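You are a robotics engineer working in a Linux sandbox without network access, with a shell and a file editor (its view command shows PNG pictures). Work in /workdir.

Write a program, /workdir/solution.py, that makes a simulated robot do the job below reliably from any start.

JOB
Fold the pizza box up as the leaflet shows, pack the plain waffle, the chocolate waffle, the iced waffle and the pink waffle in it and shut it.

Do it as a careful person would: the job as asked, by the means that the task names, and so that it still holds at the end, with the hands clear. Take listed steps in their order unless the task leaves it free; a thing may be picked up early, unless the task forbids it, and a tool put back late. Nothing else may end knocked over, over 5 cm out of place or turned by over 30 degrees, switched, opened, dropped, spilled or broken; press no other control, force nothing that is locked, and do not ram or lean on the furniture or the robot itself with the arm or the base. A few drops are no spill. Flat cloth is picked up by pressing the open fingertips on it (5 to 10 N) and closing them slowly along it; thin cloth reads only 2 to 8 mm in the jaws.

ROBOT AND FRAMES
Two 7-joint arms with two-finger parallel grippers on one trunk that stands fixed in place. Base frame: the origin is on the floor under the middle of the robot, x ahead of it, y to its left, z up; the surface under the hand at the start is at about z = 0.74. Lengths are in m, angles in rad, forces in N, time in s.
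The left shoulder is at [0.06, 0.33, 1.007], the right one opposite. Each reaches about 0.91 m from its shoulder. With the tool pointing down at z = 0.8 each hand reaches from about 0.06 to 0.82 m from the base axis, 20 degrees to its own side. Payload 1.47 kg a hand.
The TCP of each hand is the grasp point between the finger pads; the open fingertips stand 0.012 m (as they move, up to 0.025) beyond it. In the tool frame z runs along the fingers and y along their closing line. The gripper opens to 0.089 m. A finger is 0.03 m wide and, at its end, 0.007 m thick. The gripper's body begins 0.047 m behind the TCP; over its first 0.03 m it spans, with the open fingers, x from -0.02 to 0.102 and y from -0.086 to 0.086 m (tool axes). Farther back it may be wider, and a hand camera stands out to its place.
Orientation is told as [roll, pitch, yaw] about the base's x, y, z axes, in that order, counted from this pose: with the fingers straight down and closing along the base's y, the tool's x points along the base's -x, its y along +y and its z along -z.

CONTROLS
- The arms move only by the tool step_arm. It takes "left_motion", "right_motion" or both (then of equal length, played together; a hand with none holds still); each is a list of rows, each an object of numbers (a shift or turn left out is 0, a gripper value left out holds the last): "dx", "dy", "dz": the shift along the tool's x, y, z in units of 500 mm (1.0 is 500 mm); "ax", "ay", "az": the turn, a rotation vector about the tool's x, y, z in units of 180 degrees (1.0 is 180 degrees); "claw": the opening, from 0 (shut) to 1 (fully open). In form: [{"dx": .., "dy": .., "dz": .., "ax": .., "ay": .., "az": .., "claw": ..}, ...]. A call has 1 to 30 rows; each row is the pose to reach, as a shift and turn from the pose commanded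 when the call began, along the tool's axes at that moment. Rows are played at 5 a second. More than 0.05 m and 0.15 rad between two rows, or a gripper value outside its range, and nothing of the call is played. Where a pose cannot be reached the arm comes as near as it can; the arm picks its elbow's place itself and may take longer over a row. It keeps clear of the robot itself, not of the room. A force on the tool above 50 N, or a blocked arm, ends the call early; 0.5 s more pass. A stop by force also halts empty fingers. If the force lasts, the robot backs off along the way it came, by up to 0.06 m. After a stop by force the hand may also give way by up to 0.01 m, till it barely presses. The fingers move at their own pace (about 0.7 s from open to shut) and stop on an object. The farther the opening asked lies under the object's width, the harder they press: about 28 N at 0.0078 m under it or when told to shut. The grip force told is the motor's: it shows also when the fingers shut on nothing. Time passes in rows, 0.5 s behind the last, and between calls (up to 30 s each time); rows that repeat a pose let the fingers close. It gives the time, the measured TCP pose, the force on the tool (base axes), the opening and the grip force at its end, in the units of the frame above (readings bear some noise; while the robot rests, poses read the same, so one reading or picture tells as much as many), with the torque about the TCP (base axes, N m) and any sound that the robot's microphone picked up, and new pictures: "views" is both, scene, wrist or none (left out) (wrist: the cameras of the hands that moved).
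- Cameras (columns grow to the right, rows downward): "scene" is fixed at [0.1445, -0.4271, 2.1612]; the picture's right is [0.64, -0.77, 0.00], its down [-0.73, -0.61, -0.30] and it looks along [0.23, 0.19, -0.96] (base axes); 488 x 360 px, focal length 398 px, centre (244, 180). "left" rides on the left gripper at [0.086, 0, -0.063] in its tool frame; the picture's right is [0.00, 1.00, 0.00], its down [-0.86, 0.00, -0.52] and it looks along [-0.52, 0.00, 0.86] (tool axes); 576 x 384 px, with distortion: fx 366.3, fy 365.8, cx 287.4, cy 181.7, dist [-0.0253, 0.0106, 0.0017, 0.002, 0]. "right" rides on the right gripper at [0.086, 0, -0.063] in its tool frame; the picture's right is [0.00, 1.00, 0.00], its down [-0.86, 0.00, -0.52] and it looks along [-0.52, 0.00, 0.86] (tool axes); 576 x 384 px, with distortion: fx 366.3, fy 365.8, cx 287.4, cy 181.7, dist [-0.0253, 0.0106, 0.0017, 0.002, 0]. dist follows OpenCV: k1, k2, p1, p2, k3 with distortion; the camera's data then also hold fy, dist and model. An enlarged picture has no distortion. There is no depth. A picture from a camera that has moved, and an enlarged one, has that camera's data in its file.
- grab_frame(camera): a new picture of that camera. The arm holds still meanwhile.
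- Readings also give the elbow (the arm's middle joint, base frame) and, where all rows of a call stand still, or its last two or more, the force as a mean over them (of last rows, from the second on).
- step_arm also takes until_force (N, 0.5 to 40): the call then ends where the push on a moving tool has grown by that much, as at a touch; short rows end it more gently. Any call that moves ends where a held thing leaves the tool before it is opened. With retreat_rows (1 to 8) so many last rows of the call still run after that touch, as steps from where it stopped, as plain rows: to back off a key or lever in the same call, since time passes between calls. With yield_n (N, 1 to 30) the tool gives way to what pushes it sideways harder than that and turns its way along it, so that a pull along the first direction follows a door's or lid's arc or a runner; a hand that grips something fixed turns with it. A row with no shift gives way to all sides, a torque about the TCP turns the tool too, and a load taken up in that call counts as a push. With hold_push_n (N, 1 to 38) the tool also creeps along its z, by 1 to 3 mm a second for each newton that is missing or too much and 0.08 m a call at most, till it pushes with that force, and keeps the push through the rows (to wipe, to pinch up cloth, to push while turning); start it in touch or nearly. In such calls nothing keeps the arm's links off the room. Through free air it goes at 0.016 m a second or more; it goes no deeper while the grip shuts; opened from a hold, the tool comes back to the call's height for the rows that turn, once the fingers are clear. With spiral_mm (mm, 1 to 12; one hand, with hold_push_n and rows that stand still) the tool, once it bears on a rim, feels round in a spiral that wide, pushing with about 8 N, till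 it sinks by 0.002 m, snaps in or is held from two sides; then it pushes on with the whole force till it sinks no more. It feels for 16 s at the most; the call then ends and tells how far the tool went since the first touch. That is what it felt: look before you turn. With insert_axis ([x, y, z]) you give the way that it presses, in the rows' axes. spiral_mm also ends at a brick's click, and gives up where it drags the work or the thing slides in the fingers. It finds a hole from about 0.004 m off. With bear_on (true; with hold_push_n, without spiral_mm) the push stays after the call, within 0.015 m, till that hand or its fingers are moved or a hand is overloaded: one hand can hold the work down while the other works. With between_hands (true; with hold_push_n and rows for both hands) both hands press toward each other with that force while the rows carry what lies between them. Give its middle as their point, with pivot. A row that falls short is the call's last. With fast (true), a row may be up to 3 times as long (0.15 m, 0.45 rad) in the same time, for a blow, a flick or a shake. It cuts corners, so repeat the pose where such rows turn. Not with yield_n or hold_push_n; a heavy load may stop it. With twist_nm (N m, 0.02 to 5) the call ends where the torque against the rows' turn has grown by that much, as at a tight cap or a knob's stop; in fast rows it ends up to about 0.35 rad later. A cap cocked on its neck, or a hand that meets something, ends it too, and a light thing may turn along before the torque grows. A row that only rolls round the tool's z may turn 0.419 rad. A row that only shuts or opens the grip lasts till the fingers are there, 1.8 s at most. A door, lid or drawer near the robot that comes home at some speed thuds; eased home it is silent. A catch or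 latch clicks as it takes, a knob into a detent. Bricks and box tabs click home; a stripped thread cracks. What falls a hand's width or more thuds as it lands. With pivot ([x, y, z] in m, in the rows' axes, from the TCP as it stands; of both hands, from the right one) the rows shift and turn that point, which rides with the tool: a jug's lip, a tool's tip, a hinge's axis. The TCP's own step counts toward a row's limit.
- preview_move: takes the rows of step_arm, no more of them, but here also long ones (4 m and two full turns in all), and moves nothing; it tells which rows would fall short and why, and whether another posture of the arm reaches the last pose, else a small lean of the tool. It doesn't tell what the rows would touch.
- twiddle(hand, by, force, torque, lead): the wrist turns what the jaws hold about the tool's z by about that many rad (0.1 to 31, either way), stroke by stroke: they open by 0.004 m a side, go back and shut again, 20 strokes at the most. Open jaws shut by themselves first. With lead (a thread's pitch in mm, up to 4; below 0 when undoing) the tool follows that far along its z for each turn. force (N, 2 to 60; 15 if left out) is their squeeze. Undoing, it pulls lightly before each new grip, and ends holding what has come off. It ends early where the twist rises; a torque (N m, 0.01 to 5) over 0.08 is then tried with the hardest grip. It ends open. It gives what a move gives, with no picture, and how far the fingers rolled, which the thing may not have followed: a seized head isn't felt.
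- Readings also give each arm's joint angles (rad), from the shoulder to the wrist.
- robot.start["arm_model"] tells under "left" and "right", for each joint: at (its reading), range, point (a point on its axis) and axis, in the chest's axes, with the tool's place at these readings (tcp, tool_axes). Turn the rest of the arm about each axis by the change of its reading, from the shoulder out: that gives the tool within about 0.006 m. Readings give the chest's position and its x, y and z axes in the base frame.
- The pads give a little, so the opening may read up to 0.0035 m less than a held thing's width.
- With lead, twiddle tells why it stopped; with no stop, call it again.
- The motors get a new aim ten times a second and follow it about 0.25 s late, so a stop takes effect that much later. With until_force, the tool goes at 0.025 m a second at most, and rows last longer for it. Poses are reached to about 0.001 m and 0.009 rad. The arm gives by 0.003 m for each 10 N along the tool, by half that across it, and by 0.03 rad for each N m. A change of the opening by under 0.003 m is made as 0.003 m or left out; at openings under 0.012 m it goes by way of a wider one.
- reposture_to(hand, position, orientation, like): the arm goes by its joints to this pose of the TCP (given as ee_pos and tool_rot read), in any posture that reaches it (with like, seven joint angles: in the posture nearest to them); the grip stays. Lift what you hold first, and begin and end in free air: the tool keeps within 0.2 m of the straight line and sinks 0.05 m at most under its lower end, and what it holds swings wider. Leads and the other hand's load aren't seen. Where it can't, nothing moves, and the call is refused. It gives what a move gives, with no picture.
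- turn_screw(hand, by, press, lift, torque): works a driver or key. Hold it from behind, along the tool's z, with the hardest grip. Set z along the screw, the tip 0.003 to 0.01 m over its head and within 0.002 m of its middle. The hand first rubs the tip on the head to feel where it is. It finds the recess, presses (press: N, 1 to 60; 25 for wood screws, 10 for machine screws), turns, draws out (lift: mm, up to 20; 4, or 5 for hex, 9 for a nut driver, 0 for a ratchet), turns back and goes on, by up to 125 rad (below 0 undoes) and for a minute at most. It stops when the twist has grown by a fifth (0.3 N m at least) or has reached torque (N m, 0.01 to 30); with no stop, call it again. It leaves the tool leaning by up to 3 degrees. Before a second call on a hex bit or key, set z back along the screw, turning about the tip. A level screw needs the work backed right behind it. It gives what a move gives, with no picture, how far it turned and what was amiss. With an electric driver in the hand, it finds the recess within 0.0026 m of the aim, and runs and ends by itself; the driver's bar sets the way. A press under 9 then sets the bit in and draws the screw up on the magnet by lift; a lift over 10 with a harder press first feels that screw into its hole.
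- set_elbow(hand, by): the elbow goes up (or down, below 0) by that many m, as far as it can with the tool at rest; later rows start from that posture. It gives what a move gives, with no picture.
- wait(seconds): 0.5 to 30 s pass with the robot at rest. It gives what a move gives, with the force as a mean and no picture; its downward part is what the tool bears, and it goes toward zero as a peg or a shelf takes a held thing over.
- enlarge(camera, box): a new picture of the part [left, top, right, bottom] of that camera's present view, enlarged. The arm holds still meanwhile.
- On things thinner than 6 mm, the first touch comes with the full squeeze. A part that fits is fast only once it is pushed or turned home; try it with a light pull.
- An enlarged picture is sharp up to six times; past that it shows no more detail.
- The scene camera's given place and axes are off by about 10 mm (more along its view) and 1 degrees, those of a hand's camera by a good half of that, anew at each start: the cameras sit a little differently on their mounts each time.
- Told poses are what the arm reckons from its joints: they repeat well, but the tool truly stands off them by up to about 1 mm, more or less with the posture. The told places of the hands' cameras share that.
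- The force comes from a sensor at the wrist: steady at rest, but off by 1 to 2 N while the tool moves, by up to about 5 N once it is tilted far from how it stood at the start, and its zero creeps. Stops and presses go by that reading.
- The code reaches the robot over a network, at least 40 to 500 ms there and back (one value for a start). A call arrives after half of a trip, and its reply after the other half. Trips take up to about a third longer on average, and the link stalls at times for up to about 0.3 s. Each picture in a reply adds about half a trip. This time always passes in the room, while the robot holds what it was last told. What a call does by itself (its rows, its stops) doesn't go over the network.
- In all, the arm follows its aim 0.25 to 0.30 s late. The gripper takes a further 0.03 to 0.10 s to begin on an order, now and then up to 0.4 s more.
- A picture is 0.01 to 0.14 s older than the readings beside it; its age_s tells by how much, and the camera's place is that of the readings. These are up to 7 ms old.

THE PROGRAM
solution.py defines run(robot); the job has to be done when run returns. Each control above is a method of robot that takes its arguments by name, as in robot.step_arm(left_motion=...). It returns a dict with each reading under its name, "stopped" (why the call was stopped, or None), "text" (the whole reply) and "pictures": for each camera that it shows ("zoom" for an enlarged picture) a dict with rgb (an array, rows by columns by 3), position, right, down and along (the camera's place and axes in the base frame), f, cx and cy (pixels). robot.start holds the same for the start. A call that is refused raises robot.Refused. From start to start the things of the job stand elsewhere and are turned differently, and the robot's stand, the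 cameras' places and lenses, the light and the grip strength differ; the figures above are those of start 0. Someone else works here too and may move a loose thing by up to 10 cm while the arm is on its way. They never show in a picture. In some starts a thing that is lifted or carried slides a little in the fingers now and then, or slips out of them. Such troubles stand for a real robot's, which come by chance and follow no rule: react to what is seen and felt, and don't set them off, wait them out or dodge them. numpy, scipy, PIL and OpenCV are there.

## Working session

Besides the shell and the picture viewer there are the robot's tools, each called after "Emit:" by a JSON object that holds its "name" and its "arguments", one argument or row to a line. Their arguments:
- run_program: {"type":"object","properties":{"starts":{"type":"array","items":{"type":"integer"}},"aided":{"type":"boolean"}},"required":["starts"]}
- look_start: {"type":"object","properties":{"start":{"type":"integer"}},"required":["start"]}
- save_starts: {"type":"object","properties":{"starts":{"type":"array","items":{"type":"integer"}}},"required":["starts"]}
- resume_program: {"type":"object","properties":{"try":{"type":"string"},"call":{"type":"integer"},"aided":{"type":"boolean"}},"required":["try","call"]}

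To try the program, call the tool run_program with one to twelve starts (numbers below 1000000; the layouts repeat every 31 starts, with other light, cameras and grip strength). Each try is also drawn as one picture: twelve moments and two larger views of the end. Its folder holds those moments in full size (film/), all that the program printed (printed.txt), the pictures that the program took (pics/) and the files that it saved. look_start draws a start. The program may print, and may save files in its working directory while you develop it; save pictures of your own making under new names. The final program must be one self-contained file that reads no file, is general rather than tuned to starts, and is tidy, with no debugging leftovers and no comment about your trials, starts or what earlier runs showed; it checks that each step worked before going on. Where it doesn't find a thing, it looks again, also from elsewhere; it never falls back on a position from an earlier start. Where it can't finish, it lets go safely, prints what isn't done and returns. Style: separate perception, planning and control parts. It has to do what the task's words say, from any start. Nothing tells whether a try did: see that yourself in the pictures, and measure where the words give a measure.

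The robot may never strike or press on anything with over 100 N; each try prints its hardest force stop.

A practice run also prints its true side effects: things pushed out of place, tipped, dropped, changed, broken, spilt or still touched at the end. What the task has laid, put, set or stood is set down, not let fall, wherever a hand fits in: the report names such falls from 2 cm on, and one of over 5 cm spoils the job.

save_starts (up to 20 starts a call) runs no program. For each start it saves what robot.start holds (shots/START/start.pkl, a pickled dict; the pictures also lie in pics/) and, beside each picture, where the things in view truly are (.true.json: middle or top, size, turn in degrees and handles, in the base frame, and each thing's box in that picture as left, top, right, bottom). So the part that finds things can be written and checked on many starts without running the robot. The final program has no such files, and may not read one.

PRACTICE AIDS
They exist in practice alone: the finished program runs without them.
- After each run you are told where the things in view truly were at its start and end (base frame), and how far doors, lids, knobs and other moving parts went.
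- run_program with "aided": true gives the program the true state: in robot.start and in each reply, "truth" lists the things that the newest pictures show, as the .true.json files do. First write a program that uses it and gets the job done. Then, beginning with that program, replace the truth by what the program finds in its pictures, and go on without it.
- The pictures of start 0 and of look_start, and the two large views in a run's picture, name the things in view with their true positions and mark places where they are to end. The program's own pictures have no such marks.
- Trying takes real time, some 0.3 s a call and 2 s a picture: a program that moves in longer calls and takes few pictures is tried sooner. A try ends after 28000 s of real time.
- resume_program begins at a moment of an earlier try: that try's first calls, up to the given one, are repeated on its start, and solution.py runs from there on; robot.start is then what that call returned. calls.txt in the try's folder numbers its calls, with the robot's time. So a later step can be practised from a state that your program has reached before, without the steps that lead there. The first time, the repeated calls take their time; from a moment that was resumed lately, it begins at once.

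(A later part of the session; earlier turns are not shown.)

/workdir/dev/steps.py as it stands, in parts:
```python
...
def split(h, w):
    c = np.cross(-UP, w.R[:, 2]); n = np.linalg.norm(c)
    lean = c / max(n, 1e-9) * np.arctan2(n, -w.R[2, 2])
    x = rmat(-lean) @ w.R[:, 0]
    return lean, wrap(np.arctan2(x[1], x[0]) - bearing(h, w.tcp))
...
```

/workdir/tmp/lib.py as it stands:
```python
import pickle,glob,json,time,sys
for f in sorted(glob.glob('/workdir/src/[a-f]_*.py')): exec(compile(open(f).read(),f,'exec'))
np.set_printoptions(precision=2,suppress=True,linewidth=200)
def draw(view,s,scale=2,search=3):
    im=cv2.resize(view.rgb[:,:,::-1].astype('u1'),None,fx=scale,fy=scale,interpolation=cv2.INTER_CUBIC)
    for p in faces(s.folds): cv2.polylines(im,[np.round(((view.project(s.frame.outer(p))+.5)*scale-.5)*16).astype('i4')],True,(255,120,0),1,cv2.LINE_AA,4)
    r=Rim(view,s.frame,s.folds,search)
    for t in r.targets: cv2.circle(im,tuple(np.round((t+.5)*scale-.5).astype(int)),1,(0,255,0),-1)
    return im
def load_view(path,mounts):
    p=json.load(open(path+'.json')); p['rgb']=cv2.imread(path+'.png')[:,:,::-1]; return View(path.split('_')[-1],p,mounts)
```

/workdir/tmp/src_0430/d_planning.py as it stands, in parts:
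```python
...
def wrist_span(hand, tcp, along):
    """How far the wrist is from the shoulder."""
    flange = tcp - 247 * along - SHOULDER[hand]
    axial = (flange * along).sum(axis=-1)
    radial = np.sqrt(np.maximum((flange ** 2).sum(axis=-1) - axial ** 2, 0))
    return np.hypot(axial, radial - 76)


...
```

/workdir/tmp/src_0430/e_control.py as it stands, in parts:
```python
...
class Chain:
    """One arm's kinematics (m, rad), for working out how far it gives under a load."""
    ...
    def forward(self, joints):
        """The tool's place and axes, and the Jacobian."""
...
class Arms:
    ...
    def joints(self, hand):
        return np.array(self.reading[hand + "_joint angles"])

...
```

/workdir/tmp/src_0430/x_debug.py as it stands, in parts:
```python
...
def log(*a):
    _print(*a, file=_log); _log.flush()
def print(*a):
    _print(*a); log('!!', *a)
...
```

```bash
cd /workdir; for r in runs/074*; do echo "--- $r"; grep -E "^!!|False|note|== 12|== 13|== 14|opening|Error|Trace" $r/log.txt | grep -v click | cut -c1-170 | head -20; done
```

```text
--- runs/074_start0
   #37 note: stopped in row 5 (right hand): the held thing left the tool; the commanded pose is now the measured one
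   #124 note: stopped in row 8 (right hand): the force on the tool passed its limit at 50 N (the readings are from after the stop); the commanded pose is now the measured
!! trying again: a move fell short: stopped in row 8 (right hand): the force on the tool passed its limit at 50 N (the readings are from after the stop); the commanded po
   #133 note: stopped in row 8 (right hand): the force on the tool passed its limit at 62 N (the readings are from after the stop); the commanded pose is now the measured
!! trying again: a move fell short: stopped in row 8 (right hand): the force on the tool passed its limit at 62 N (the readings are from after the stop); the commanded po
== 12 call 303 t=683 BW=28
!! not done: the chocolate waffle isn't to be seen
--- runs/074_start21
   #116 note: stopped in row 12 (right hand): the force on the tool passed its limit at 50 N (the readings are from after the stop); the commanded pose is now the measure
!! trying again: a move fell short: stopped in row 12 (right hand): the force on the tool passed its limit at 50 N (the readings are from after the stop); the commanded p
!! trying again: the front wall has slipped off the finger
!! trying again: the front wall has slipped off the finger
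!! trying again: the front wall has slipped off the finger
!! trying again: the front wall has slipped off the finger
!! not done: the front wall won't fold
--- runs/074_start27
   #92 note: left hand out of reach, approached as far as the arm can: row 4 (row 4: the arm would meet the other arm; short by 0.04 m and 0.105 rad)
   #93 note: left hand out of reach, approached as far as the arm can: row 2 (row 2: the arm would meet the other arm; short by 0.034 m and 0.087 rad)
!! trying again: a move fell short: out of reach
   #107 note: left hand out of reach, approached as far as the arm can: row 4 (row 4: the arm would meet the other arm; short by 0.039 m and 0.105 rad)
   #108 note: left hand out of reach, approached as far as the arm can: row 2 (row 2: the arm would meet the other arm; short by 0.043 m and 0.105 rad)
!! trying again: a move fell short: out of reach
   #109 note: left hand out of reach, approached as far as the arm can: row 2 (row 2: the arm would meet the other arm; short by 0.012 m and 0.0 rad)
   #125 note: left hand out of reach, approached as far as the arm can: row 21 (row 21: the arm would meet the other arm; short by 0.025 m and 0.035 rad)
   #126 note: left hand out of reach, approached as far as the arm can: row 2 (row 2: the arm would meet the other arm; short by 0.024 m and 0.035 rad)
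!! trying again: a move fell short: out of reach
   #132 note: left hand out of reach, approached as far as the arm can: row 21 (row 21: the arm would meet the other arm; short by 0.028 m and 0.035 rad)
   #133 note: left hand out of reach, approached as far as the arm can: row 2 (row 2: the arm would meet the other arm; short by 0.028 m and 0.035 rad)
!! trying again: a move fell short: out of reach
   #139 note: left hand out of reach, approached as far as the arm can: row 21 (row 21: the arm would meet the other arm; short by 0.034 m and 0.052 rad)
   #140 note: left hand out of reach, approached as far as the arm can: row 2 (row 2: the arm would meet the other arm; short by 0.033 m and 0.052 rad)
!! trying again: a move fell short: out of reach
!! not done: the near front ear won't fold
--- runs/074_start5
  took near wing False | BW=3 nW=97 FL=48
  took near wing False | BW=2 nW=101 FL=48
  took near wing False | BW=2 nW=103 FL=48
  took near wing False | nW=103 FL=48
  took near wing False | nW=104 FL=48
!! not done: the near wing won't fold
--- runs/074_start6
   #38 note: stopped in row 5 (right hand): the held thing left the tool; the commanded pose is now the measured one
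!! trying again: the front wall has slipped off the finger
   #250 note: stopped in row 13 (left hand): the arm was blocked; the commanded pose is now the measured one
!! trying again: a move fell short: stopped in row 13 (left hand): the arm was blocked; the commanded pose is now the measured one
   #264 note: stopped in row 13 (left hand): the arm was blocked; the commanded pose is now the measured one
!! trying again: a move fell short: stopped in row 13 (left hand): the arm was blocked; the commanded pose is now the measured one
   #284 note: stopped in row 7 (left hand): the arm was blocked; the commanded pose is now the measured one
!! trying again: a move fell short: stopped in row 7 (left hand): the arm was blocked; the commanded pose is now the measured one
   #293 note: stopped in row 7 (left hand): the arm was blocked; the commanded pose is now the measured one
!! trying again: a move fell short: stopped in row 7 (left hand): the arm was blocked; the commanded pose is now the measured one
   #302 note: stopped in row 7 (left hand): the arm was blocked; the commanded pose is now the measured one
!! trying again: a move fell short: stopped in row 7 (left hand): the arm was blocked; the commanded pose is now the measured one
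!! not done: the near wing won't fold
--- runs/074_start9
  took near side False | 
  took near side False | 
   #74 note: stopped in row 6 (right hand): the held thing left the tool; the commanded pose is now the measured one
== 12 call 290 t=638 BW=28
  take plain 0 1 False [44.  34.5  0. ]
  take plain 0 -1 False [44.  34.5  0. ]
  take chocolate 0 1 False [-44.  -38.5   0. ]
  take iced 0 1 False [ 44.  -38.5   0. ]
  take pink 0 1 False [-44.   34.5   0. ]
== 13 call 439 t=890 LID=2 fW=98 nW=96 FL=48
  opening 150.8 43 LID=2 fW=98 nW=96 FL=48
  opening 3.7 88 BW=87 LID=93 fW=98 FL=87
  opening 3.8 88 BW=87 LID=93 fW=98 FL=87
  opening 3.7 88 BW=87 LID=93 fW=98 FL=87
  opening 3.5 70 BW=87 LID=93 fW=98 FL=87
!! not done: the lid won't shut
```

View /workdir/runs/074_start9/film.png

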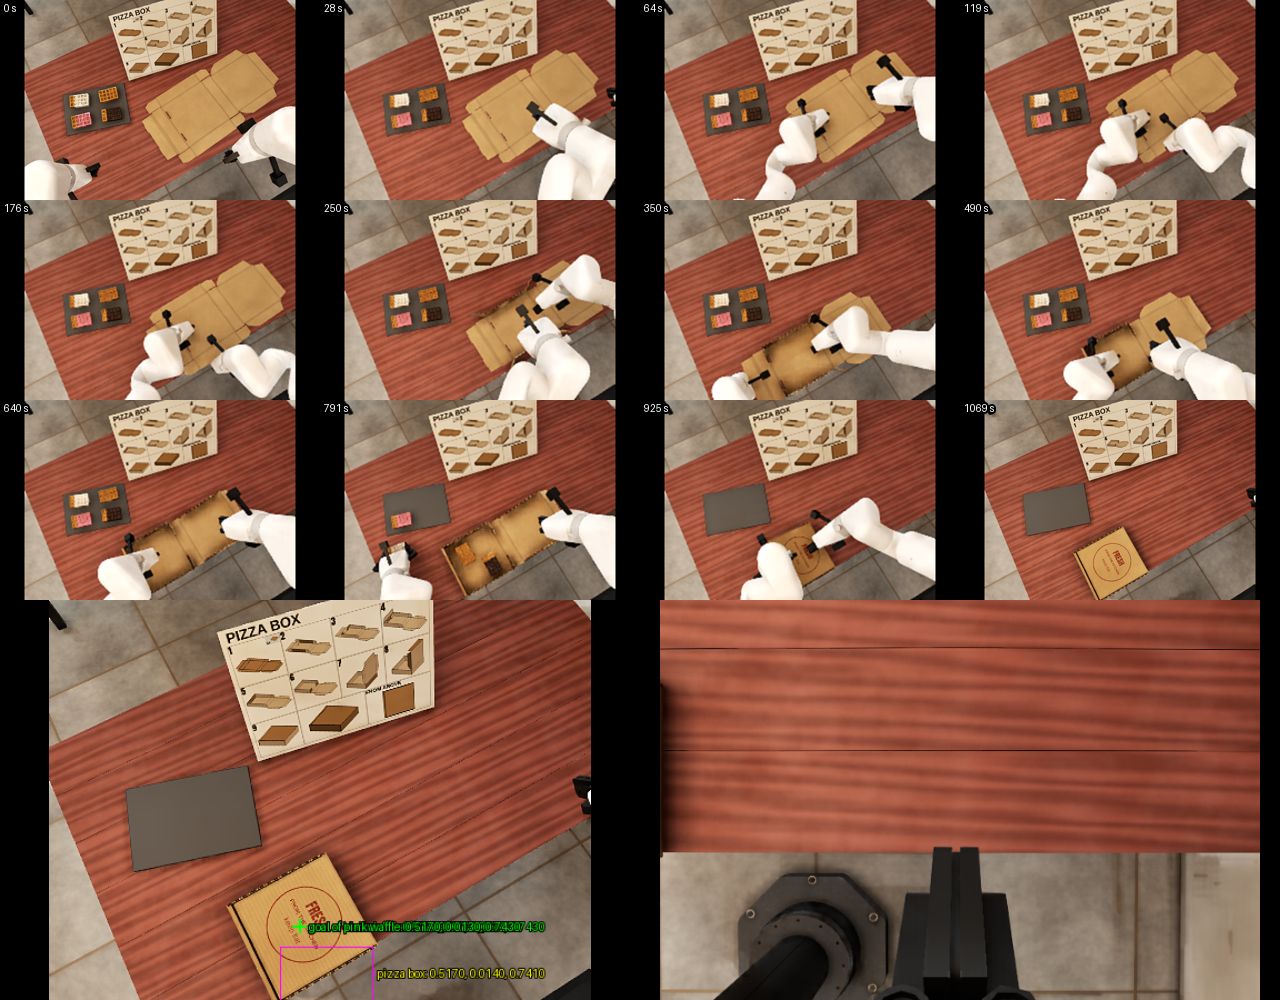

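```bash
cd /workdir; awk '/== 12 call/{p=1} p' runs/074_start9/log.txt | cut -c1-170 | awk '/== 13/{q=1} !q || n++<42' | grep -v "fit left+right"
```

```text
== 12 call 290 t=638 BW=28
  #292 fit right [519.9 -19.7   0.4] agr 0.68 err [-0.1  1.3  0.4]
  #294 spot plain [ 95. 171.   0.  72.] [855.  37. 166.] 8.0 err [-0.2  1.   0. ] [0.855, 0.036, 0.757] 0
  #294 spot chocolate [ 96. 141.   0.  81.] [771.  63. 341.] 8.0 err [-0.3  0.9  0. ] [0.771, 0.062, 0.757] 0
  #294 spot iced [ 98. 150.   0.  87.] [892. 157. 339.] 8.0 err [-0.4  0.9  0. ] [0.892, 0.156, 0.757] 0
  #294 spot pink [ 97. 169.   0.  81.] [808. 183. 345.] 8.0 err [-0.3  1.   0. ] [0.808, 0.182, 0.757] 0
  take plain 45 -1 True [157.7 220.5   0. ]
  #297 spot plain [ 95. 170.   0.  64.] [855.  38. 166.] 8.0 err [-0.5  1.9  0. ] [0.855, 0.036, 0.757] 0
   gap 73.0 0.0728 2.5
  #303 fit right [519.9 -20.2   0.4] agr 0.75 err [-0.1  0.8  0.4]
  #304 spot plain [80. 83. 37.  1.] [0.676, 0.202, 0.806] 0
  #309 spot plain [ 97. 176.  87.   0.] [677. 203. 169.] 0.0 err [-0.4  2.   1. ] [0.677, 0.201, 0.749] 0
  take plain 0 1 False [44.  34.5  0. ]
  #312 spot plain [100. 171.  75.   0.] [677. 202. 169.] 0.0 err [-0.2  1.   1. ] [0.677, 0.201, 0.749] 0
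   gap 47.0 0.0476 2.5
  #318 fit right [519.8 -19.7   0.4] agr 0.62 err [-0.2  1.3  0.4]
  #319 spot plain [ 98. 126.   0.   0.] [551.6  16.7  90. ] 58.0 err [ 0.7 13.4  0. ] [0.565, 0.016, 0.807] 0
  #324 spot plain [100. 168.   6.   0.] [576.6  17.7  90. ] 3.0 err [1.7 0.4 0. ] [0.577, 0.016, 0.752] 0
  take plain 0 -1 False [44.  34.5  0. ]
  #327 spot plain [ 89. 159.   8.   0.] [575.6  17.7  90. ] 3.0 err [1.7 1.4 0. ] [0.577, 0.016, 0.752] 0
   gap 47.0 0.048 2.4
  #333 fit right [519.7 -18.9   0.5] agr 0.62 err [-0.3  1.1  0.5]
  #334 spot plain [ 96. 124.   0.   0.] [568.5  17.2  90. ] 58.0 err [ 1.1 -3.5 -1. ] [0.565, 0.016, 0.806] 0
  #339 spot plain [100. 173.   0.   0.] [559.5  17.2  90. ] 3.0 err [ 1.2  0.5 -1. ] [0.56, 0.016, 0.752] 0
  take chocolate 20 1 True [158.3 219.4   0. ]
  #342 spot chocolate [ 97. 156.   0.  80.] [770.  64. 340.] 8.0 err [-1.6  1.6 -1. ] [0.771, 0.062, 0.757] 0
   gap 73.0 0.0732 1.6
  #348 fit right [519.9 -19.1   0.5] agr 0.78 err [-0.1  0.9  0.5]
  #349 spot chocolate [89. 99. 39.  0.] [0.678, 0.201, 0.807] 0
  #355 spot chocolate [ 96. 151.  92.   0.] [677. 203. 348.] 0.0 err [-1.2  0.8  0. ] [0.678, 0.202, 0.749] 0
  #355 spot plain [100. 166.   0.   1.] [559.  17.  90.] 3.0 err [ 1.  1. -1.] [0.56, 0.016, 0.752] 0
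  take chocolate 0 1 False [-44.  -38.5   0. ]
  #358 spot chocolate [ 88. 150.  83.   0.] [676. 203. 347.] 0.0 err [-2.2  0.6 -1. ] [0.678, 0.202, 0.749] 0
   gap 47.0 0.048 2.1
  #364 fit right [519.7 -18.9   0.5] agr 0.52 err [-0.3  1.1  0.5]
  #365 spot chocolate [ 33. 125.   0.   9.] [0.474, -0.058, 0.807] 0
  #370 spot chocolate [ 90. 154.   0.   0.] [475.3 -54.  270. ] 3.0 err [-4.   0.3 -1. ] [0.475, -0.058, 0.752] 0
  #370 spot plain [100. 174.   0.   0.] [560.3  18.   90. ] 3.0 err [ 2.  -0.3 -1. ] [0.56, 0.016, 0.752] 0
  take iced 45 1 True [182.9 267.2   0. ]
  #373 spot iced [ 96. 151.   0.  80.] [892. 157. 339.] 8.0 err [-0.4  0.9  0. ] [0.892, 0.156, 0.757] 0
   gap 73.0 0.0736 1.5
  #379 fit right [519.8 -18.9   0.5] agr 0.75 err [-0.2  1.1  0.5]
  #380 spot iced [69. 75. 35.  8.] [0.701, 0.25, 0.807] 0
  #385 spot iced [ 96. 141.  90.   2.] [701. 252. 353.] 0.0 err [-0.2  2.   0. ] [0.701, 0.25, 0.749] 0
  #385 spot plain [ 89. 126.   0.   0.] [559.  34.  90.] 3.0 err [18.   0.7 -1. ] [0.56, 0.016, 0.752] 0
  #385 spot chocolate [  9. 135.   0.   0.] [0.475, -0.058, 0.752] 0
  #387 spot chocolate [  0. 167.   0.  85.] [0.475, -0.058, 0.752] 0
  #389 spot chocolate [ 91. 137.   0.   0.] [474.8 -54.9 270. ] 3.0 err [-3.1 -0.1 -1. ] [0.475, -0.058, 0.752] 0
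  take iced 0 1 False [ 44.  -38.5   0. ]
  #392 spot iced [ 90. 157.  77.   2.] [700. 251. 353.] 0.0 err [-1.1  0.9  0. ] [0.701, 0.25, 0.749] 0
   gap 47.0 0.048 2.0
  #398 fit right [520.  -18.8   0.5] agr 0.54 err [0.  1.2 0.5]
  #399 spot iced [92. 96.  0. 27.] [0.563, -0.056, 0.808] 0
  #404 spot iced [ 89. 157.   0.   6.] [534.2 -55.   90. ] 3.0 err [ -1.  -28.8   0. ] [0.563, -0.056, 0.752] 0
  #404 spot plain [100. 174.   0.   0.] [559.2  18.   90. ] 3.0 err [ 2.   0.8 -1. ] [0.56, 0.016, 0.752] 0
  #404 spot chocolate [ 89. 143.   0.   3.] [474.2 -54.  270. ] 3.0 err [-4.  -0.8 -1. ] [0.475, -0.058, 0.752] 0
  take pink 20 1 True [182.3 267.2   0. ]
  #407 spot pink [ 76. 169.   0.  75.] [808. 183. 345.] 8.0 err [-0.3  1.   0. ] [0.808, 0.182, 0.757] 0
   gap 73.0 0.0736 1.5
  #413 fit right [519.8 -19.1   0.5] agr 0.75 err [-0.2  0.9  0.5]
  #414 spot pink [ 72. 102.  41.   0.] [703. 252. 354.] 58.0 err [1.7 2.2 1. ] [0.701, 0.25, 0.807] 0
  #420 spot pink [ 95. 170.  94.   0.] [698. 252. 353.] 0.0 err [-0.1  1.   0. ] [0.698, 0.251, 0.749] 0
  #420 spot plain [ 92. 140.   0.   0.] [559.  33.  90.] 3.0 err [17.   0.7 -1. ] [0.56, 0.016, 0.752] 0
  #420 spot chocolate [  0. 170.  94.   0.] [0.475, -0.058, 0.752] 0
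  #420 spot iced [  1. 170.  94.   0.] [0.563, -0.056, 0.752] 0
  #422 spot chocolate [82. 38. 20.  4.] [0.475, -0.058, 0.752] 0
  #422 spot iced [  0. 153.  67.   0.] [0.563, -0.056, 0.752] 0
  #424 spot chocolate [ 91. 133.   0.   3.] [474.8 -55.1 270. ] 3.0 err [-2.9 -0.1 -1. ] [0.475, -0.058, 0.752] 0
  #424 spot iced [ 87. 157.   0.   3.] [533.8 -55.1  90. ] 3.0 err [ -0.9 -29.2   0. ] [0.563, -0.056, 0.752] 0
  take pink 0 1 False [-44.   34.5   0. ]
  #427 spot pink [ 83. 169.  82.   0.] [697. 251. 353.] 0.0 err [-1.  -0.1  0. ] [0.698, 0.251, 0.749] 0
   gap 47.0 0.048 2.6
  #433 fit right [519.7 -18.7   0.5] agr 0.61 err [-0.3  1.3  0.5]
  #434 spot pink [ 79. 113.   0.  20.] [462.5  16.  270. ] 58.0 err [ -1.2 -12.4  -1. ] [0.475, 0.015, 0.807] 0
  #439 spot pink [ 64. 121.  12.   0.] [479.5  20.  273. ] 3.0 err [-5.  -4.5  3. ] [0.484, 0.015, 0.762] 15
  #439 spot plain [100. 152.   0.   0.] [560.5   2.   90. ] 3.0 err [-13.   -0.3  -1. ] [0.56, 0.015, 0.752] 0
  #439 spot chocolate [ 93. 135.   0.   3.] [474.5 -55.  270. ] 3.0 err [-3.  -0.4 -1. ] [0.475, -0.058, 0.752] 0
  #439 spot iced [ 82. 136.   0.   2.] [533.5 -55.   90. ] 3.0 err [ -1.  -29.5   0. ] [0.563, -0.056, 0.752] 0
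== 13 call 439 t=890 LID=2 fW=98 nW=96 FL=48
  opening 150.8 43 LID=2 fW=98 nW=96 FL=48
  #444 fit right [519.7 -18.4   0.5] agr 0.72 err [-0.3  1.6  0.5] [28.6  1.1 43.5]
  play shut form 0 margin [29.]
    #446 [0. 0. 0.] [-1.  1.  1.] [-1. -1.  0.] [ 0.3 -1.6 -0.5] LID=2 nW=96 FL=48
    #448 [0. 0. 0.] [-1. -1.  0.] [-1.  0.  1.] [ 0.3 -1.6 -0.5] LID=2 fW=98 FL=48
    #449 [0. 0. 0.] [-1. -1.  0.] [-1.  0.  1.] [ 0.3 -1.6 -0.5] LID=9 fW=98 nW=96 FL=48
    #450 [-0. -1.  1.] [-1. -1.  2.] [-1.  0.  1.] [ 0.3 -1.6 -0.5] BW=90 LID=62 FL=48
    #451 [0. 0. 0.] [-1.  0.  1.] [-1. -2.  2.] [ 0.3 -1.6 -0.5] BW=90 LID=61 fW=98 nW=96 FL=48
    #452 [0. 0. 0.] [ 0.  1. -1.] [-1. -1.  2.] [ 0.3 -1.6 -0.5] BW=90 LID=61 fW=98 nW=96 FL=48
    #453 [0. 0. 0.] [-0.  0.  0.] [-1. -1.  0.] [ 0.3 -1.6 -0.5] BW=90 LID=64 fW=98 nW=96 FL=48
    #454 [0. 0. 0.] [-1. -1.  0.] [-0. -0.  0.] [ 0.3 -1.6 -0.5] BW=90 LID=64 FL=48
    #455 [0. 0. 0.] [-1. -1. -0.] [-0.  0.  1.] [ 0.3 -1.6 -0.5] BW=90 LID=74 FL=48
    #456 [0. 0. 0.] [-1. -1.  0.] [-1. -0.  1.] [-0.7  4.4 -0.5] BW=87 LID=85 FL=90
    #457 [0. 0. 0.] [-1. -0.  0.] [0. 0. 1.] [-0.7  5.4 -0.5] BW=87 LID=93 FL=87
    #458 [0. 0. 0.] [-1. -1.  0.] [-0.  1. -1.] [-0.7  5.4 -0.5] BW=87 LID=93 FL=87
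    #459 [0. 0. 0.] [-1. -1.  0.] [ 0.  0. -1.] [-0.7  5.4 -0.5] BW=87 LID=93 fW=98 nW=95 FL=87
  opening 3.7 88 BW=87 LID=93 fW=98 FL=87
  #464 fit right [521.1  -9.    0.2] agr 0.62 err [2.1 4.  0.2] [88.1 89.1 88.5]
  play shut form 0 margin [29.]
    #466 [0. 0. 0.] [ 0.  0. -0.] [-1. -0.  0.] [-2.1 -4.  -0.2] LID=93 fW=98 nW=95 FL=87
    #467 [0. 0. 0.] [-0.  1. -0.] [-1. -1.  0.] [-2.1 -4.  -0.2] LID=93 fW=98 nW=95 FL=87
```

```bash
cd /workdir; awk '/== 4 call/{p=1} p' runs/074_start21/log.txt | sed 's/f[SFB]=[-0-9]* //g; s/n[SFB]=[-0-9]* *//g' | cut -c1-120 | head -24; echo; awk '/== 4 call/{p=1} p' runs/074_start0/log.txt | sed 's/f[SFB]=[-0-9]* //g; s/n[SFB]=[-0-9]* *//g' | cut -c1-120 | head -34;  grep -E "^(122|123|124|131|132|133) " runs/074_start0/joints.txt | sed 's/| [^|]*|/|/'; grep -h " press " runs/074*/log.txt | awk '{print $3,$4}' | sort | uniq -c >/dev/null; for r in runs/074*; do grep " press " $r/log.txt | grep -v " 0 \[" | sed 's/.*press //; s/\[.* \([0-9.]*\) *\]/\1/; s/left /L/; s/right /R/' | tr '\n' ';'; echo; done
```

```text
== 4 call 100 t=229 
  #102 fit left [ 504.3 -111.6    0.6] agr 0.69 err [ 0.3  0.4 -0.4]
  #104 press right 33 [-0.5 -0.6 32.8]
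  #105 fit left [ 504.4 -111.7    0.6] agr 0.73 err [ 0.4  0.2 -0.4]
  play front wall form 0 margin [32.]
    #108 [ 0. 18.  2.] [ 1. 16.  2.] [ -1. -13.  34.] [-0.4 -0.3  0.4] 
    #109 [ 0. 14. 13.] [ 1. 10. 12.] [ -0. -10.  33.] [-0.4 -0.3  0.4] WT=15 IW=50
    #111 [-0.  2. -2.] [-0.  2. -1.] [-0. -2. 33.] [-0.4 -0.3  0.4] FW=27 WT=13 IW=39
    #112 [-0.  3.  2.] [0. 1. 2.] [ 0. -3. 33.] [-0.4 -0.3  0.4] WT=13 IW=41
    #113 [-0.  9. 20.] [-0.  6. 18.] [-0. -6. 33.] [-0.4 -0.3  0.4] WT=26 IW=45
    #114 [-0.  0. 13.] [-0. -1.  8.] [-1. -0. 33.] [-0.4 -0.3  0.4] IW=39
    #115 [-0. -6.  1.] [-1. -3.  3.] [-1.  4. 33.] [-0.4 -0.3  0.4] WT=96 IW=62
   #116 note: stopped in row 12 (right hand): the force on the tool passed its limit at 50 N (the readings are from afte
!! trying again: a move fell short: stopped in row 12 (right hand): the force on the tool passed its limit at 50 N (the 
  #122 fit right [ 505.  -109.4    0.6] agr 0.64 err [ 1.  -0.4 -0.4]
  #124 fit left [ 504.8 -107.4    0.7] agr 0.48 err [ 0.8  1.6 -0.3]
  #126 press right 33 [-1.2 -0.6 32.6]
  #127 fit left [ 504.7 -106.4    0.7] agr 0.52 err [ 0.8  2.6 -0.3]
  play front wall form 0 margin [24.6]
    #130 [ 0. 18.  2.] [-0. -0.  0.] [ -2. -12.  34.] [-0.8 -1.6  0.3] WT=80 IW=99
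    #131 [ 0. 14. 13.] [ 0. -0.  0.] [-1. -9. 34.] [-0.8 -1.6  0.3] WT=80 IW=99
   #132 note: heard: click, click
    #133 [ 0.  3. -2.] [-0.  0.  0.] [-1. -1. 33.] [ 0.2 -1.7  0.3] WT=80 IW=99
    #134 [0. 3. 2.] [0. 0. 0.] [-1. -1. 33.] [ 0.2 -1.7  0.3] WT=80 IW=99

== 4 call 120 t=256 
  #122 fit left [ 385.4 -178.9  -13.6] agr 0.52 err [-0.6 -0.1  0.4]
   #124 note: stopped in row 8 (right hand): the force on the tool passed its limit at 50 N (the readings are from after
!! trying again: a move fell short: stopped in row 8 (right hand): the force on the tool passed its limit at 50 N (the r
  #129 fit right [ 385.5 -179.2  -13.5] agr 0.69 err [-0.5 -0.3  0.5]
  #131 fit left [ 385.8 -178.8  -13.6] agr 0.56 err [-0.2  0.1  0.4]
   #133 note: stopped in row 8 (right hand): the force on the tool passed its limit at 62 N (the readings are from after
!! trying again: a move fell short: stopped in row 8 (right hand): the force on the tool passed its limit at 62 N (the r
  #138 fit right [ 386.9 -179.5  -13.5] agr 0.67 err [-1.2  0.2  0.5]
  slide [ 386.9 -179.5  -13.5] [ 417. -200.  -14.] pinch
  #141 press right 0 [0.  0.3 0.2]
  #148 fit right [ 416.3 -199.3  -14.1] agr 0.81 err [-0.8  0.5 -0.1]
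  #150 fit left [ 416.6 -199.4  -14.1] agr 0.53 err [-0.5  0.5 -0.1]
  #152 press right 33 [-3.1 -1.1 39. ]
  #153 fit left [ 416.5 -199.1  -14.1] agr 0.61 err [-0.7  0.8 -0.1]
  play front wall form 0 margin [24.2]
    #156 [ 0. 18.  2.] [ 1. 16.  2.] [ -3. -13.  39.] [ 0.7 -0.8  0.1] 
    #157 [-0. 14. 13.] [ 2. 11. 12.] [ -1. -11.  38.] [ 0.7 -0.8  0.1] WT=16 IW=48
    #159 [ 0.  2. -2.] [-0.  2. -1.] [-1. -2. 35.] [ 0.7 -0.8  0.1] FW=27 WT=14 IW=36
    #160 [-0.  3.  2.] [2. 1. 2.] [-1. -2. 35.] [ 0.7 -0.8  0.1] WT=14 IW=39
    #161 [-0.  9. 20.] [ 1.  7. 17.] [-1. -6. 36.] [ 0.7 -0.8  0.1] WT=24 IW=42
    #162 [-0.  0. 13.] [-1.  2. 16.] [-1.  1. 37.] [ 0.7 -0.8  0.1] WT=75 IW=38
    #163 [ 0. -6.  1.] [ 0. -3.  3.] [-2.  4. 37.] [ 0.7 -0.8  0.1] WT=97 IW=62
    #164 [ -0. -23.  -6.] [ -0. -19.  -3.] [-1. 17. 36.] [1.4 0.4 0.1] WT=72 IW=108
   #166 note: heard: click, click
    #166 [ 0.  0. 20.] [ 2.  0. 18.] [-2.  1. 37.] [1.4 0.4 0.1] 
  #171 fit left [ 417.  -198.   -13.9] agr 0.51 err [-1.2  0.7  0.1]
  took front wall True | 
== 5 call 171 t=384 
  slide [ 417.  -198.   -13.9] [417. -40.  28.] pinch
  #174 press right 0 [-0.1 -0.   0.5]
  #181 fit right [416.  -41.2  27.9] agr 0.82 err [-0.9  0.3 -0.1]
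  #183 fit right [415.9 -40.   27.9] agr 0.73 err [-0.5  1.4 -0.1]
  #185 press left 22 [-0.2  1.3 23.8]
123 step_arm 261 | [366, -259, 772] [1.4, -0.4, -1.4, 2.9, 0.7, 0.3, -0.5] gap 0.0 sq 22.7 F [0, 0, 0]
124 step_arm 264 | [366, -259, 765] [1.5, -0.4, -1.5, 2.9, 0.8, 0.3, -0.6] gap 0.0 sq 22.6 F [-2, 0, 4]
132 step_arm 284 | [368, -260, 771] [1.3, -0.2, -1.3, 2.8, 1.1, 0.4, -0.8] gap 0.0 sq 22.7 F [0, 0, 0]
133 step_arm 286 | [369, -262, 764] [1.6, -0.1, -1.6, 2.8, 1.1, 0.5, -0.8] gap 0.0 sq 0.1 F [-2, -1, 5]
R20 19.2;L28 27.6;L28 31.2;R22 30.7;R22 39.1;R33 ;L22 23.8;L22 22.7;L25 24.6;L18 20.2;L27 27.3;L27 27.9;L18 20.5;
L28 29.5;L28 30.1;R22 22.3;R22 23.4;R33 32.8;R33 32.6;R33 34.1;R33 ;R33 31.8;
R20 20.1;L28 27.5;L28 27.1;R22 ;R22 21.5;
L28 26.6;L28 26.5;R22 21.7;R22 19.6;R33 ;L22 ;L22 20.6;L25 24.6;L18 16.7;L27 25.9;L27 25.6;L27 24.3;L27 24.7;L27 24.8;
R20 17.7;L28 26.7;L28 27.6;R22 19.7;R22 ;R33 29.9;R33 30.9;L22 21.9;L22 22.4;L25 26.6;L18 ;L27 29.9;L27 32.3;
L28 29.5;L28 30.9;R20 20.3;L28 28.8;L28 28.8;R22 20.7;R22 21.3;R33 32.4;L22 22.5;L22 22.5;L25 25.2;L18 ;L27 28.2;L27 26.9;L18 ;
```

```bash
cd /workdir; cat > tmp/k3.py <<'EOF'
exec(open('tmp/lib.py').read())
import re
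S=pickle.load(open('shots/0/start.pkl','rb')); c=Chain(S,'right'); print(c.lowest,c.highest)
for run in ('074_start0',):
    L=open(f'runs/{run}/log.txt').read(); J={int(l.split()[0]):l for l in open(f'runs/{run}/joints.txt')}
    for n in [int(x) for x in re.findall(r'#(\d+) press right [1-9]',L)]+[124,133]:
        for k in (n-1,n):
            a=re.findall(r'\[([^\]]*)\]',J[k].split('|')[2]); q=np.array(eval(a[1]),float); t,ax,Jm=c.forward(q)
            print(k,a[0],'|',a[1],'|',a[2],'span',round(wrist_span('right',t*1000,ax[:,2])),'give z',round(1000*(Jm@(c.JOINT_GIVE*Jm[2]))[2],2))
EOF
python3 tmp/k3.py; awk '/== 2 call/{p=1} p' runs/074_start27/log.txt | cut -c1-150 | head -12; grep -E "^(90|91|92|93|124|125|126) " runs/074_start27/joints.txt | sed 's/gap[^|]*//g'
```

```text
[-3.05 -2.02 -3.05 -0.05 -3.05 -1.66 -3.05] [3.05 2.06 3.05 3.16 3.05 3.11 3.05]
32 453, -275, 763 | -0.5, 0.2, 0.6, 2.5, -0.3, 0.5, 0.8 | 0, 0, 0 span 324 give z 0.21
33 453, -276, 754 | -0.5, 0.3, 0.6, 2.5, -0.4, 0.4, 0.8 | 0, 0, 19 span 322 give z 0.2
91 366, -253, 772 | 1.4, -0.3, -1.4, 2.9, 0.6, 0.2, -0.4 | 0, 0, 0 span 202 give z 0.11
92 366, -253, 764 | 1.5, -0.3, -1.5, 2.9, 0.7, 0.2, -0.4 | -5, 0, 31 span 199 give z 0.09
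107 367, -252, 772 | 1.4, -0.3, -1.4, 2.9, 0.7, 0.3, -0.4 | 0, 0, 0 span 199 give z 0.09
108 367, -253, 764 | 1.5, -0.3, -1.5, 2.9, 0.8, 0.3, -0.5 | -7, -3, 39 span 195 give z 0.08
151 396, -280, 772 | 0.8, 0.1, -0.8, 2.7, 1.2, 0.7, -0.9 | 0, 0, 0 span 238 give z 0.15
152 396, -280, 764 | 0.8, 0.1, -0.8, 2.7, 1.2, 0.7, -0.9 | -3, 0, 39 span 238 give z 0.15
123 366, -259, 772 | 1.4, -0.4, -1.4, 2.9, 0.7, 0.3, -0.5 | 0, 0, 0 span 199 give z 0.1
124 366, -259, 765 | 1.5, -0.4, -1.5, 2.9, 0.8, 0.3, -0.6 | -2, 0, 4 span 195 give z 0.09
132 368, -260, 771 | 1.3, -0.2, -1.3, 2.8, 1.1, 0.4, -0.8 | 0, 0, 0 span 212 give z 0.13
133 369, -262, 764 | 1.6, -0.1, -1.6, 2.8, 1.1, 0.5, -0.8 | -2, -1, 5 span 213 give z 0.09
== 2 call 86 t=194 fF=-40 nF=-39 fB=-40 nB=-39
  #88 fit left [ 399.9 -280.8   27.6] agr 0.71 err [ 0.   0.2 -0.4]
  #90 press right 22 [-1.8 -0.2 22. ]
  #91 fit left [ 400.  -280.8   27.6] agr 0.74 err [ 0.1  0.2 -0.4]
  play near front ear form 0 margin [37.]
   #92 note: left hand out of reach, approached as far as the arm can: row 4 (row 4: the arm would meet the other arm; short by 0.04 m and 0.105 rad)
   #93 note: left hand out of reach, approached as far as the arm can: row 2 (row 2: the arm would meet the other arm; short by 0.034 m and 0.087 rad)
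!! trying again: a move fell short: out of reach
   #97 jump
  #100 fit right [ 399.8 -280.6   27.7] agr 0.64 err [-0.   0.4 -0.3]
   #102 jump
  #103 fit left [ 399.9 -281.1   27.6] agr 0.70 err [-0.1 -0.1 -0.4]
90 step_arm 203 | [331, -260, 1024] [1.5, 0.6, -0.3, 1.2, -0.4, 1.3, 1.9] | [435, -348, 765] [-0.8, 0.4, 0.5, 2.3, 0.2, 0.9, -0.9] 
92 step_arm 205 | [281, -257, 953] [1.5, 0.5, -0.2, 1.4, -0.3, 1.2, 1.9] | [435, -348, 765] [-0.8, 0.4, 0.5, 2.3, 0.2, 0.9, -0.9] 
93 step_arm 206 | [281, -258, 952] [1.5, 0.5, -0.2, 1.4, -0.3, 1.2, 1.9] | [435, -348, 765] [-0.8, 0.4, 0.5, 2.3, 0.2, 0.9, -0.9] 
125 step_arm 285 | [312, -256, 1028] [1.0, 0.5, 0.5, 1.4, -0.8, 1.3, 2.2] | [420, -388, 835] [-0.7, 0.1, 0.4, 2.3, 0.3, 1.1, -1.0] 
126 step_arm 286 | [312, -256, 1029] [1.0, 0.5, 0.5, 1.4, -0.8, 1.3, 2.2] | [420, -388, 835] [-0.7, 0.1, 0.4, 2.3, 0.3, 1.1, -1.0] 
```

```bash
cd /workdir; awk '/== 9 call/{p=1} p' runs/074_start6/log.txt | grep -v "^!!" | cut -c1-120 | head -30;  grep -E "^(248|249|250|282|283|284) " runs/074_start6/joints.txt | sed 's/gap[^F]*//g'; awk '/== 0 call/{p=1} /== 1 call/{p=0} p' runs/074_start9/log.txt | grep -v fit | cut -c1-120; awk '/== 4 call/{p=1} /== 5 call/{p=0} p' runs/074_start6/log.txt | sed 's/f[SFB]=[-0-9]* //g; s/n[SFB]=[-0-9]* *//g' | cut -c1-120 | head -22
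```

```text
== 9 call 232 t=589 BW=3
  slide [ 504.4 -157.1  -13.8] [ 553. -160.  -14.] pinch
  #235 press right 0 [-0.5  0.3  0.1]
  #242 fit right [ 552.4 -159.1  -13.9] agr 0.83 err [1.4 0.2 0.1]
  #244 fit right [ 552.3 -160.1  -13.9] agr 0.56 err [ 1.5 -0.8  0.1]
  #246 press left 27 [-3.4  2.5 29.9]
  #247 fit right [ 552.  -160.   -13.8] agr 0.62 err [ 1.2 -0.7  0.2]
  play near wing form 2 margin [6.4]
   #250 note: stopped in row 13 (left hand): the arm was blocked; the commanded pose is now the measured one
  #256 fit right [ 552.4 -159.6  -13.3] agr 0.86 err [ 0.6 -0.5 -0.3]
  #258 fit right [ 552.3 -160.3  -13.3] agr 0.59 err [ 0.6 -1.2 -0.3]
  #260 press left 27 [-5.3  3.7 32.3]
  #261 fit right [ 552.2 -159.9  -13.3] agr 0.64 err [ 1.4 -0.6 -0.3]
  play near wing form 2 margin [6.4]
   #264 note: stopped in row 13 (left hand): the arm was blocked; the commanded pose is now the measured one
  #270 fit right [ 552.7 -158.9  -13. ] agr 0.86 err [0.7 0.3 0. ]
  slide [ 552.7 -158.9  -13. ] [ 505. -160.   -0.] pinch
  #273 press right 0 [-0.3 -0.1  0.1]
  #280 fit right [ 503.8 -160.3    0.2] agr 0.83 err [ 0.8 -0.3  0.2]
  #282 fit right [ 503.7 -161.3    0.2] agr 0.58 err [ 0.7 -1.3  0.2]
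   #284 note: stopped in row 7 (left hand): the arm was blocked; the commanded pose is now the measured one
  #289 fit right [ 503.4 -161.     0.3] agr 0.83 err [ 0.4 -0.   0.3]
  #291 fit right [ 503.6 -162.     0.2] agr 0.59 err [ 0.6 -1.   0.2]
   #293 note: stopped in row 7 (left hand): the arm was blocked; the commanded pose is now the measured one
  #298 fit right [ 503.2 -161.2    0.3] agr 0.82 err [ 0.2 -0.2  0.3]
  #300 fit right [ 503.2 -161.7    0.3] agr 0.60 err [ 0.2 -0.7  0.3]
   #302 note: stopped in row 7 (left hand): the arm was blocked; the commanded pose is now the measured one
  #307 fit right [ 503.7 -161.2    0.3] agr 0.80 err [ 0.7 -0.2  0.3]
end 794.2 BW=2 LID=2 FL=48
248 step_arm 629 | [478, -357, 769] [0.9, 1.3, 0.1, 0.9, 1.1, 0.7, -1.7] F [-2, 2, 30] | [338, -365, 835] [-0.7, -0.6, 0.7, 2.9, 0.5, 0.8, -0.3] F [0, 0, 0]
249 step_arm 630 | [478, -357, 769] [0.9, 1.3, 0.1, 0.9, 1.1, 0.7, -1.7] F [-3, 3, 30] | [338, -365, 770] [-0.8, -0.2, 0.8, 2.9, 0.4, 0.4, -0.2] F [0, 0, 0]
250 step_arm 634 | [479, -358, 770] [0.9, 1.3, 0.1, 0.9, 1.1, 0.7, -1.7] F [-1, 0, 2] | [345, -368, 764] [-0.9, -0.2, 0.9, 2.9, 0.4, 0.4, -0.1] F [0, 0, 0]
283 step_arm 724 | [479, -375, 775] [0.9, 1.2, 0.2, 0.9, 0.7, 0.4, -1.3] F [0, -1, 1] | [453, -500, 1024] [-0.8, -0.4, 0.2, 2.4, 0.7, 0.9, -1.0] F [0, 0, 0]
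284 step_arm 727 | [480, -375, 771] [0.9, 1.2, 0.2, 0.9, 0.7, 0.4, -1.3] F [-1, 0, 3] | [453, -500, 1024] [-0.8, -0.4, 0.2, 2.4, 0.7, 0.9, -1.0] F [0, 0, 0]
== 0 call 30 t=47 
  #34 press left 28 [-1.   1.3 29.5]
  play near side form 0 margin [25.2]
    #38 [-20.   0.   2.] [-19.  -0.   2.] [11.  1. 26.] [ 0.1 -1.7  0. ] 
    #39 [-19.  -0.   9.] [0. 0. 0.] [ 6.  3. 28.] [-1.9 -1.6  0. ] 
    #43 [-6.  0. 25.] [-1.  0.  3.] [ 1.  2. 31.] [-1.9 -1.6  0. ] 
   #48 jump
  took near side False | 
  #53 press left 28 [-2.7  2.8 30.9]
  play near side form 0 margin [25.2]
    #57 [-20.   0.   2.] [-19.   1.   1.] [10. -0. 25.] [-0.1 -1.  -0. ] 
    #58 [-19.  -0.   9.] [-0.  0. -0.] [ 8.  2. 27.] [-0.2 -2.  -0. ] 
    #62 [-6. -0. 25.] [-2.  0.  6.] [ 1.  1. 30.] [-0.2 -2.  -0. ] 
  took near side False | 
  slide [ 609.2 -249.3    5.3] [ 553.  -240.     5.3] press
  #70 press right 20 [-1.8 -0.2 20.3]
   #74 note: stopped in row 6 (right hand): the held thing left the tool; the commanded pose is now the measured one
  #82 press left 28 [-1.1  1.4 28.8]
  play near side form 0 margin [30.]
    #86 [-20.   0.   2.] [-19.  -0.   1.] [11.  2. 26.] [ 1.  -1.3 -0.3] 
    #87 [-19.   0.   9.] [-12.  -0.   6.] [11.  2. 26.] [ 1.  -1.3 -0.3] nS=50
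    #91 [-6. -0. 25.] [-9. -0. 26.] [ 4.  1. 28.] [ 1.  -1.3  0.7] nS=162 nF=-79 nB=-79
  took near side True | nF=-39 nB=-39
== 4 call 120 t=286 
  #122 fit left [ 504.7 -260.    28. ] agr 0.72 err [ 0.6 -0.4 -0. ]
  #124 press right 33 [ 0.5 -0.7 29.9]
  #125 fit left [ 504.9 -260.    28. ] agr 0.74 err [ 0.8 -0.4 -0. ]
  play front wall form 0 margin [7.]
    #128 [ 0. 18.  2.] [-0. 17.  0.] [ -2. -12.  31.] [-0.8  0.4  0. ] 
    #129 [-0. 14. 13.] [-1.  5.  2.] [-1. -9. 31.] [-0.8  0.4  0. ] FW=4 WT=41 IW=17
    #131 [-0.  2. -2.] [-1.  2. -1.] [-0. -2. 30.] [-0.8  0.4  0. ] FW=29 WT=34 IW=12
    #132 [-0.  3.  2.] [-0.  1.  2.] [-0. -2. 30.] [-0.8  0.4  0. ] WT=35 IW=13
    #133 [-0.  9. 20.] [ 0.  3. 12.] [ 1. -6. 29.] [-0.8  0.4  0. ] WT=52 IW=13
!! trying again: the front wall has slipped off the finger
  #139 fit right [ 504.7 -259.6   27.9] agr 0.56 err [ 0.8  0.  -0.1]
  #141 fit left [ 504.5 -259.5   28. ] agr 0.56 err [ 0.6  0.2 -0. ]
  #143 press right 33 [-0.2  1.1 30.9]
  #144 fit left [ 504.4 -259.6   28. ] agr 0.64 err [0.6 0.2 0. ]
  play front wall form 0 margin [7.5]
    #147 [-0. 18.  2.] [-1.  0.  0.] [ -0. -11.  31.] [-0.6 -0.2 -0. ] FW=50 WT=24 IW=5
    #148 [-0. 14. 13.] [-0.  0.  1.] [-0. -8. 32.] [-0.1  0.7 -0. ] FW=50 WT=24 IW=5
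    #150 [-0.  2. -2.] [0. 0. 0.] [ 0.  0. 30.] [-0.1  0.7 -0. ] FW=50 WT=24 IW=5
    #151 [0. 3. 2.] [-0.  2.  1.] [ 0. -0. 30.] [-0.1  0.7 -0. ] WT=36 IW=8
    #152 [-0.  9. 20.] [ 0.  4. 11.] [-0. -5. 30.] [-0.1  0.7 -0. ] WT=52 IW=12
    #153 [-0.  0. 13.] [-0.  3. 13.] [-0.  1. 31.] [-0.1  0.7 -0. ] IW=11
```

```bash
cd /workdir; ls; wc -l src/*; cat b.sh mk.sh last.sh; cat tmp/ed.py
```

```text
__pycache__
b.sh
dev
last.sh
mk.sh
pics
runs
shots
solution.py
src
start0
tmp
  153 src/a_geometry.py
   99 src/b_model.py
  345 src/c_perception.py
  562 src/d_planning.py
  201 src/e_control.py
  351 src/f_job.py
   29 src/t_survey.py
   98 src/x_debug.py
 1838 total
#!/bin/bash
# usage: b.sh [python statements appended]
cd /workdir; cat src/[a-f]_*.py src/x_debug.py > solution.py; for a in "$@"; do echo "$a" >> solution.py; done; python3 -m py_compile solution.py
#!/bin/bash
cd /workdir; cat "$@" > solution.py; python3 -m py_compile solution.py
#!/bin/bash
cd /workdir; R=$(ls -d runs/* | tail -1); echo $R $(date +%T); cut -c1-${1:-300} $R/log.txt; tail -5 $R/printed.txt | cut -c1-300
def edit(path,*pairs):
    s=open(path).read()
    for a,b in pairs:
        assert s.count(a)==1,(path,s.count(a),a[:60]); s=s.replace(a,b)
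    open(path,'w').write(s)
def between(path,a,b,new):
    s=open(path).read(); i=s.index(a); j=s.index(b,i) if b else len(s); open(path,'w').write(s[:i]+new+s[j:])
C,D,E,F,X=('/workdir/src/'+n+'.py' for n in ('c_perception','d_planning','e_control','f_job','x_debug'))
```

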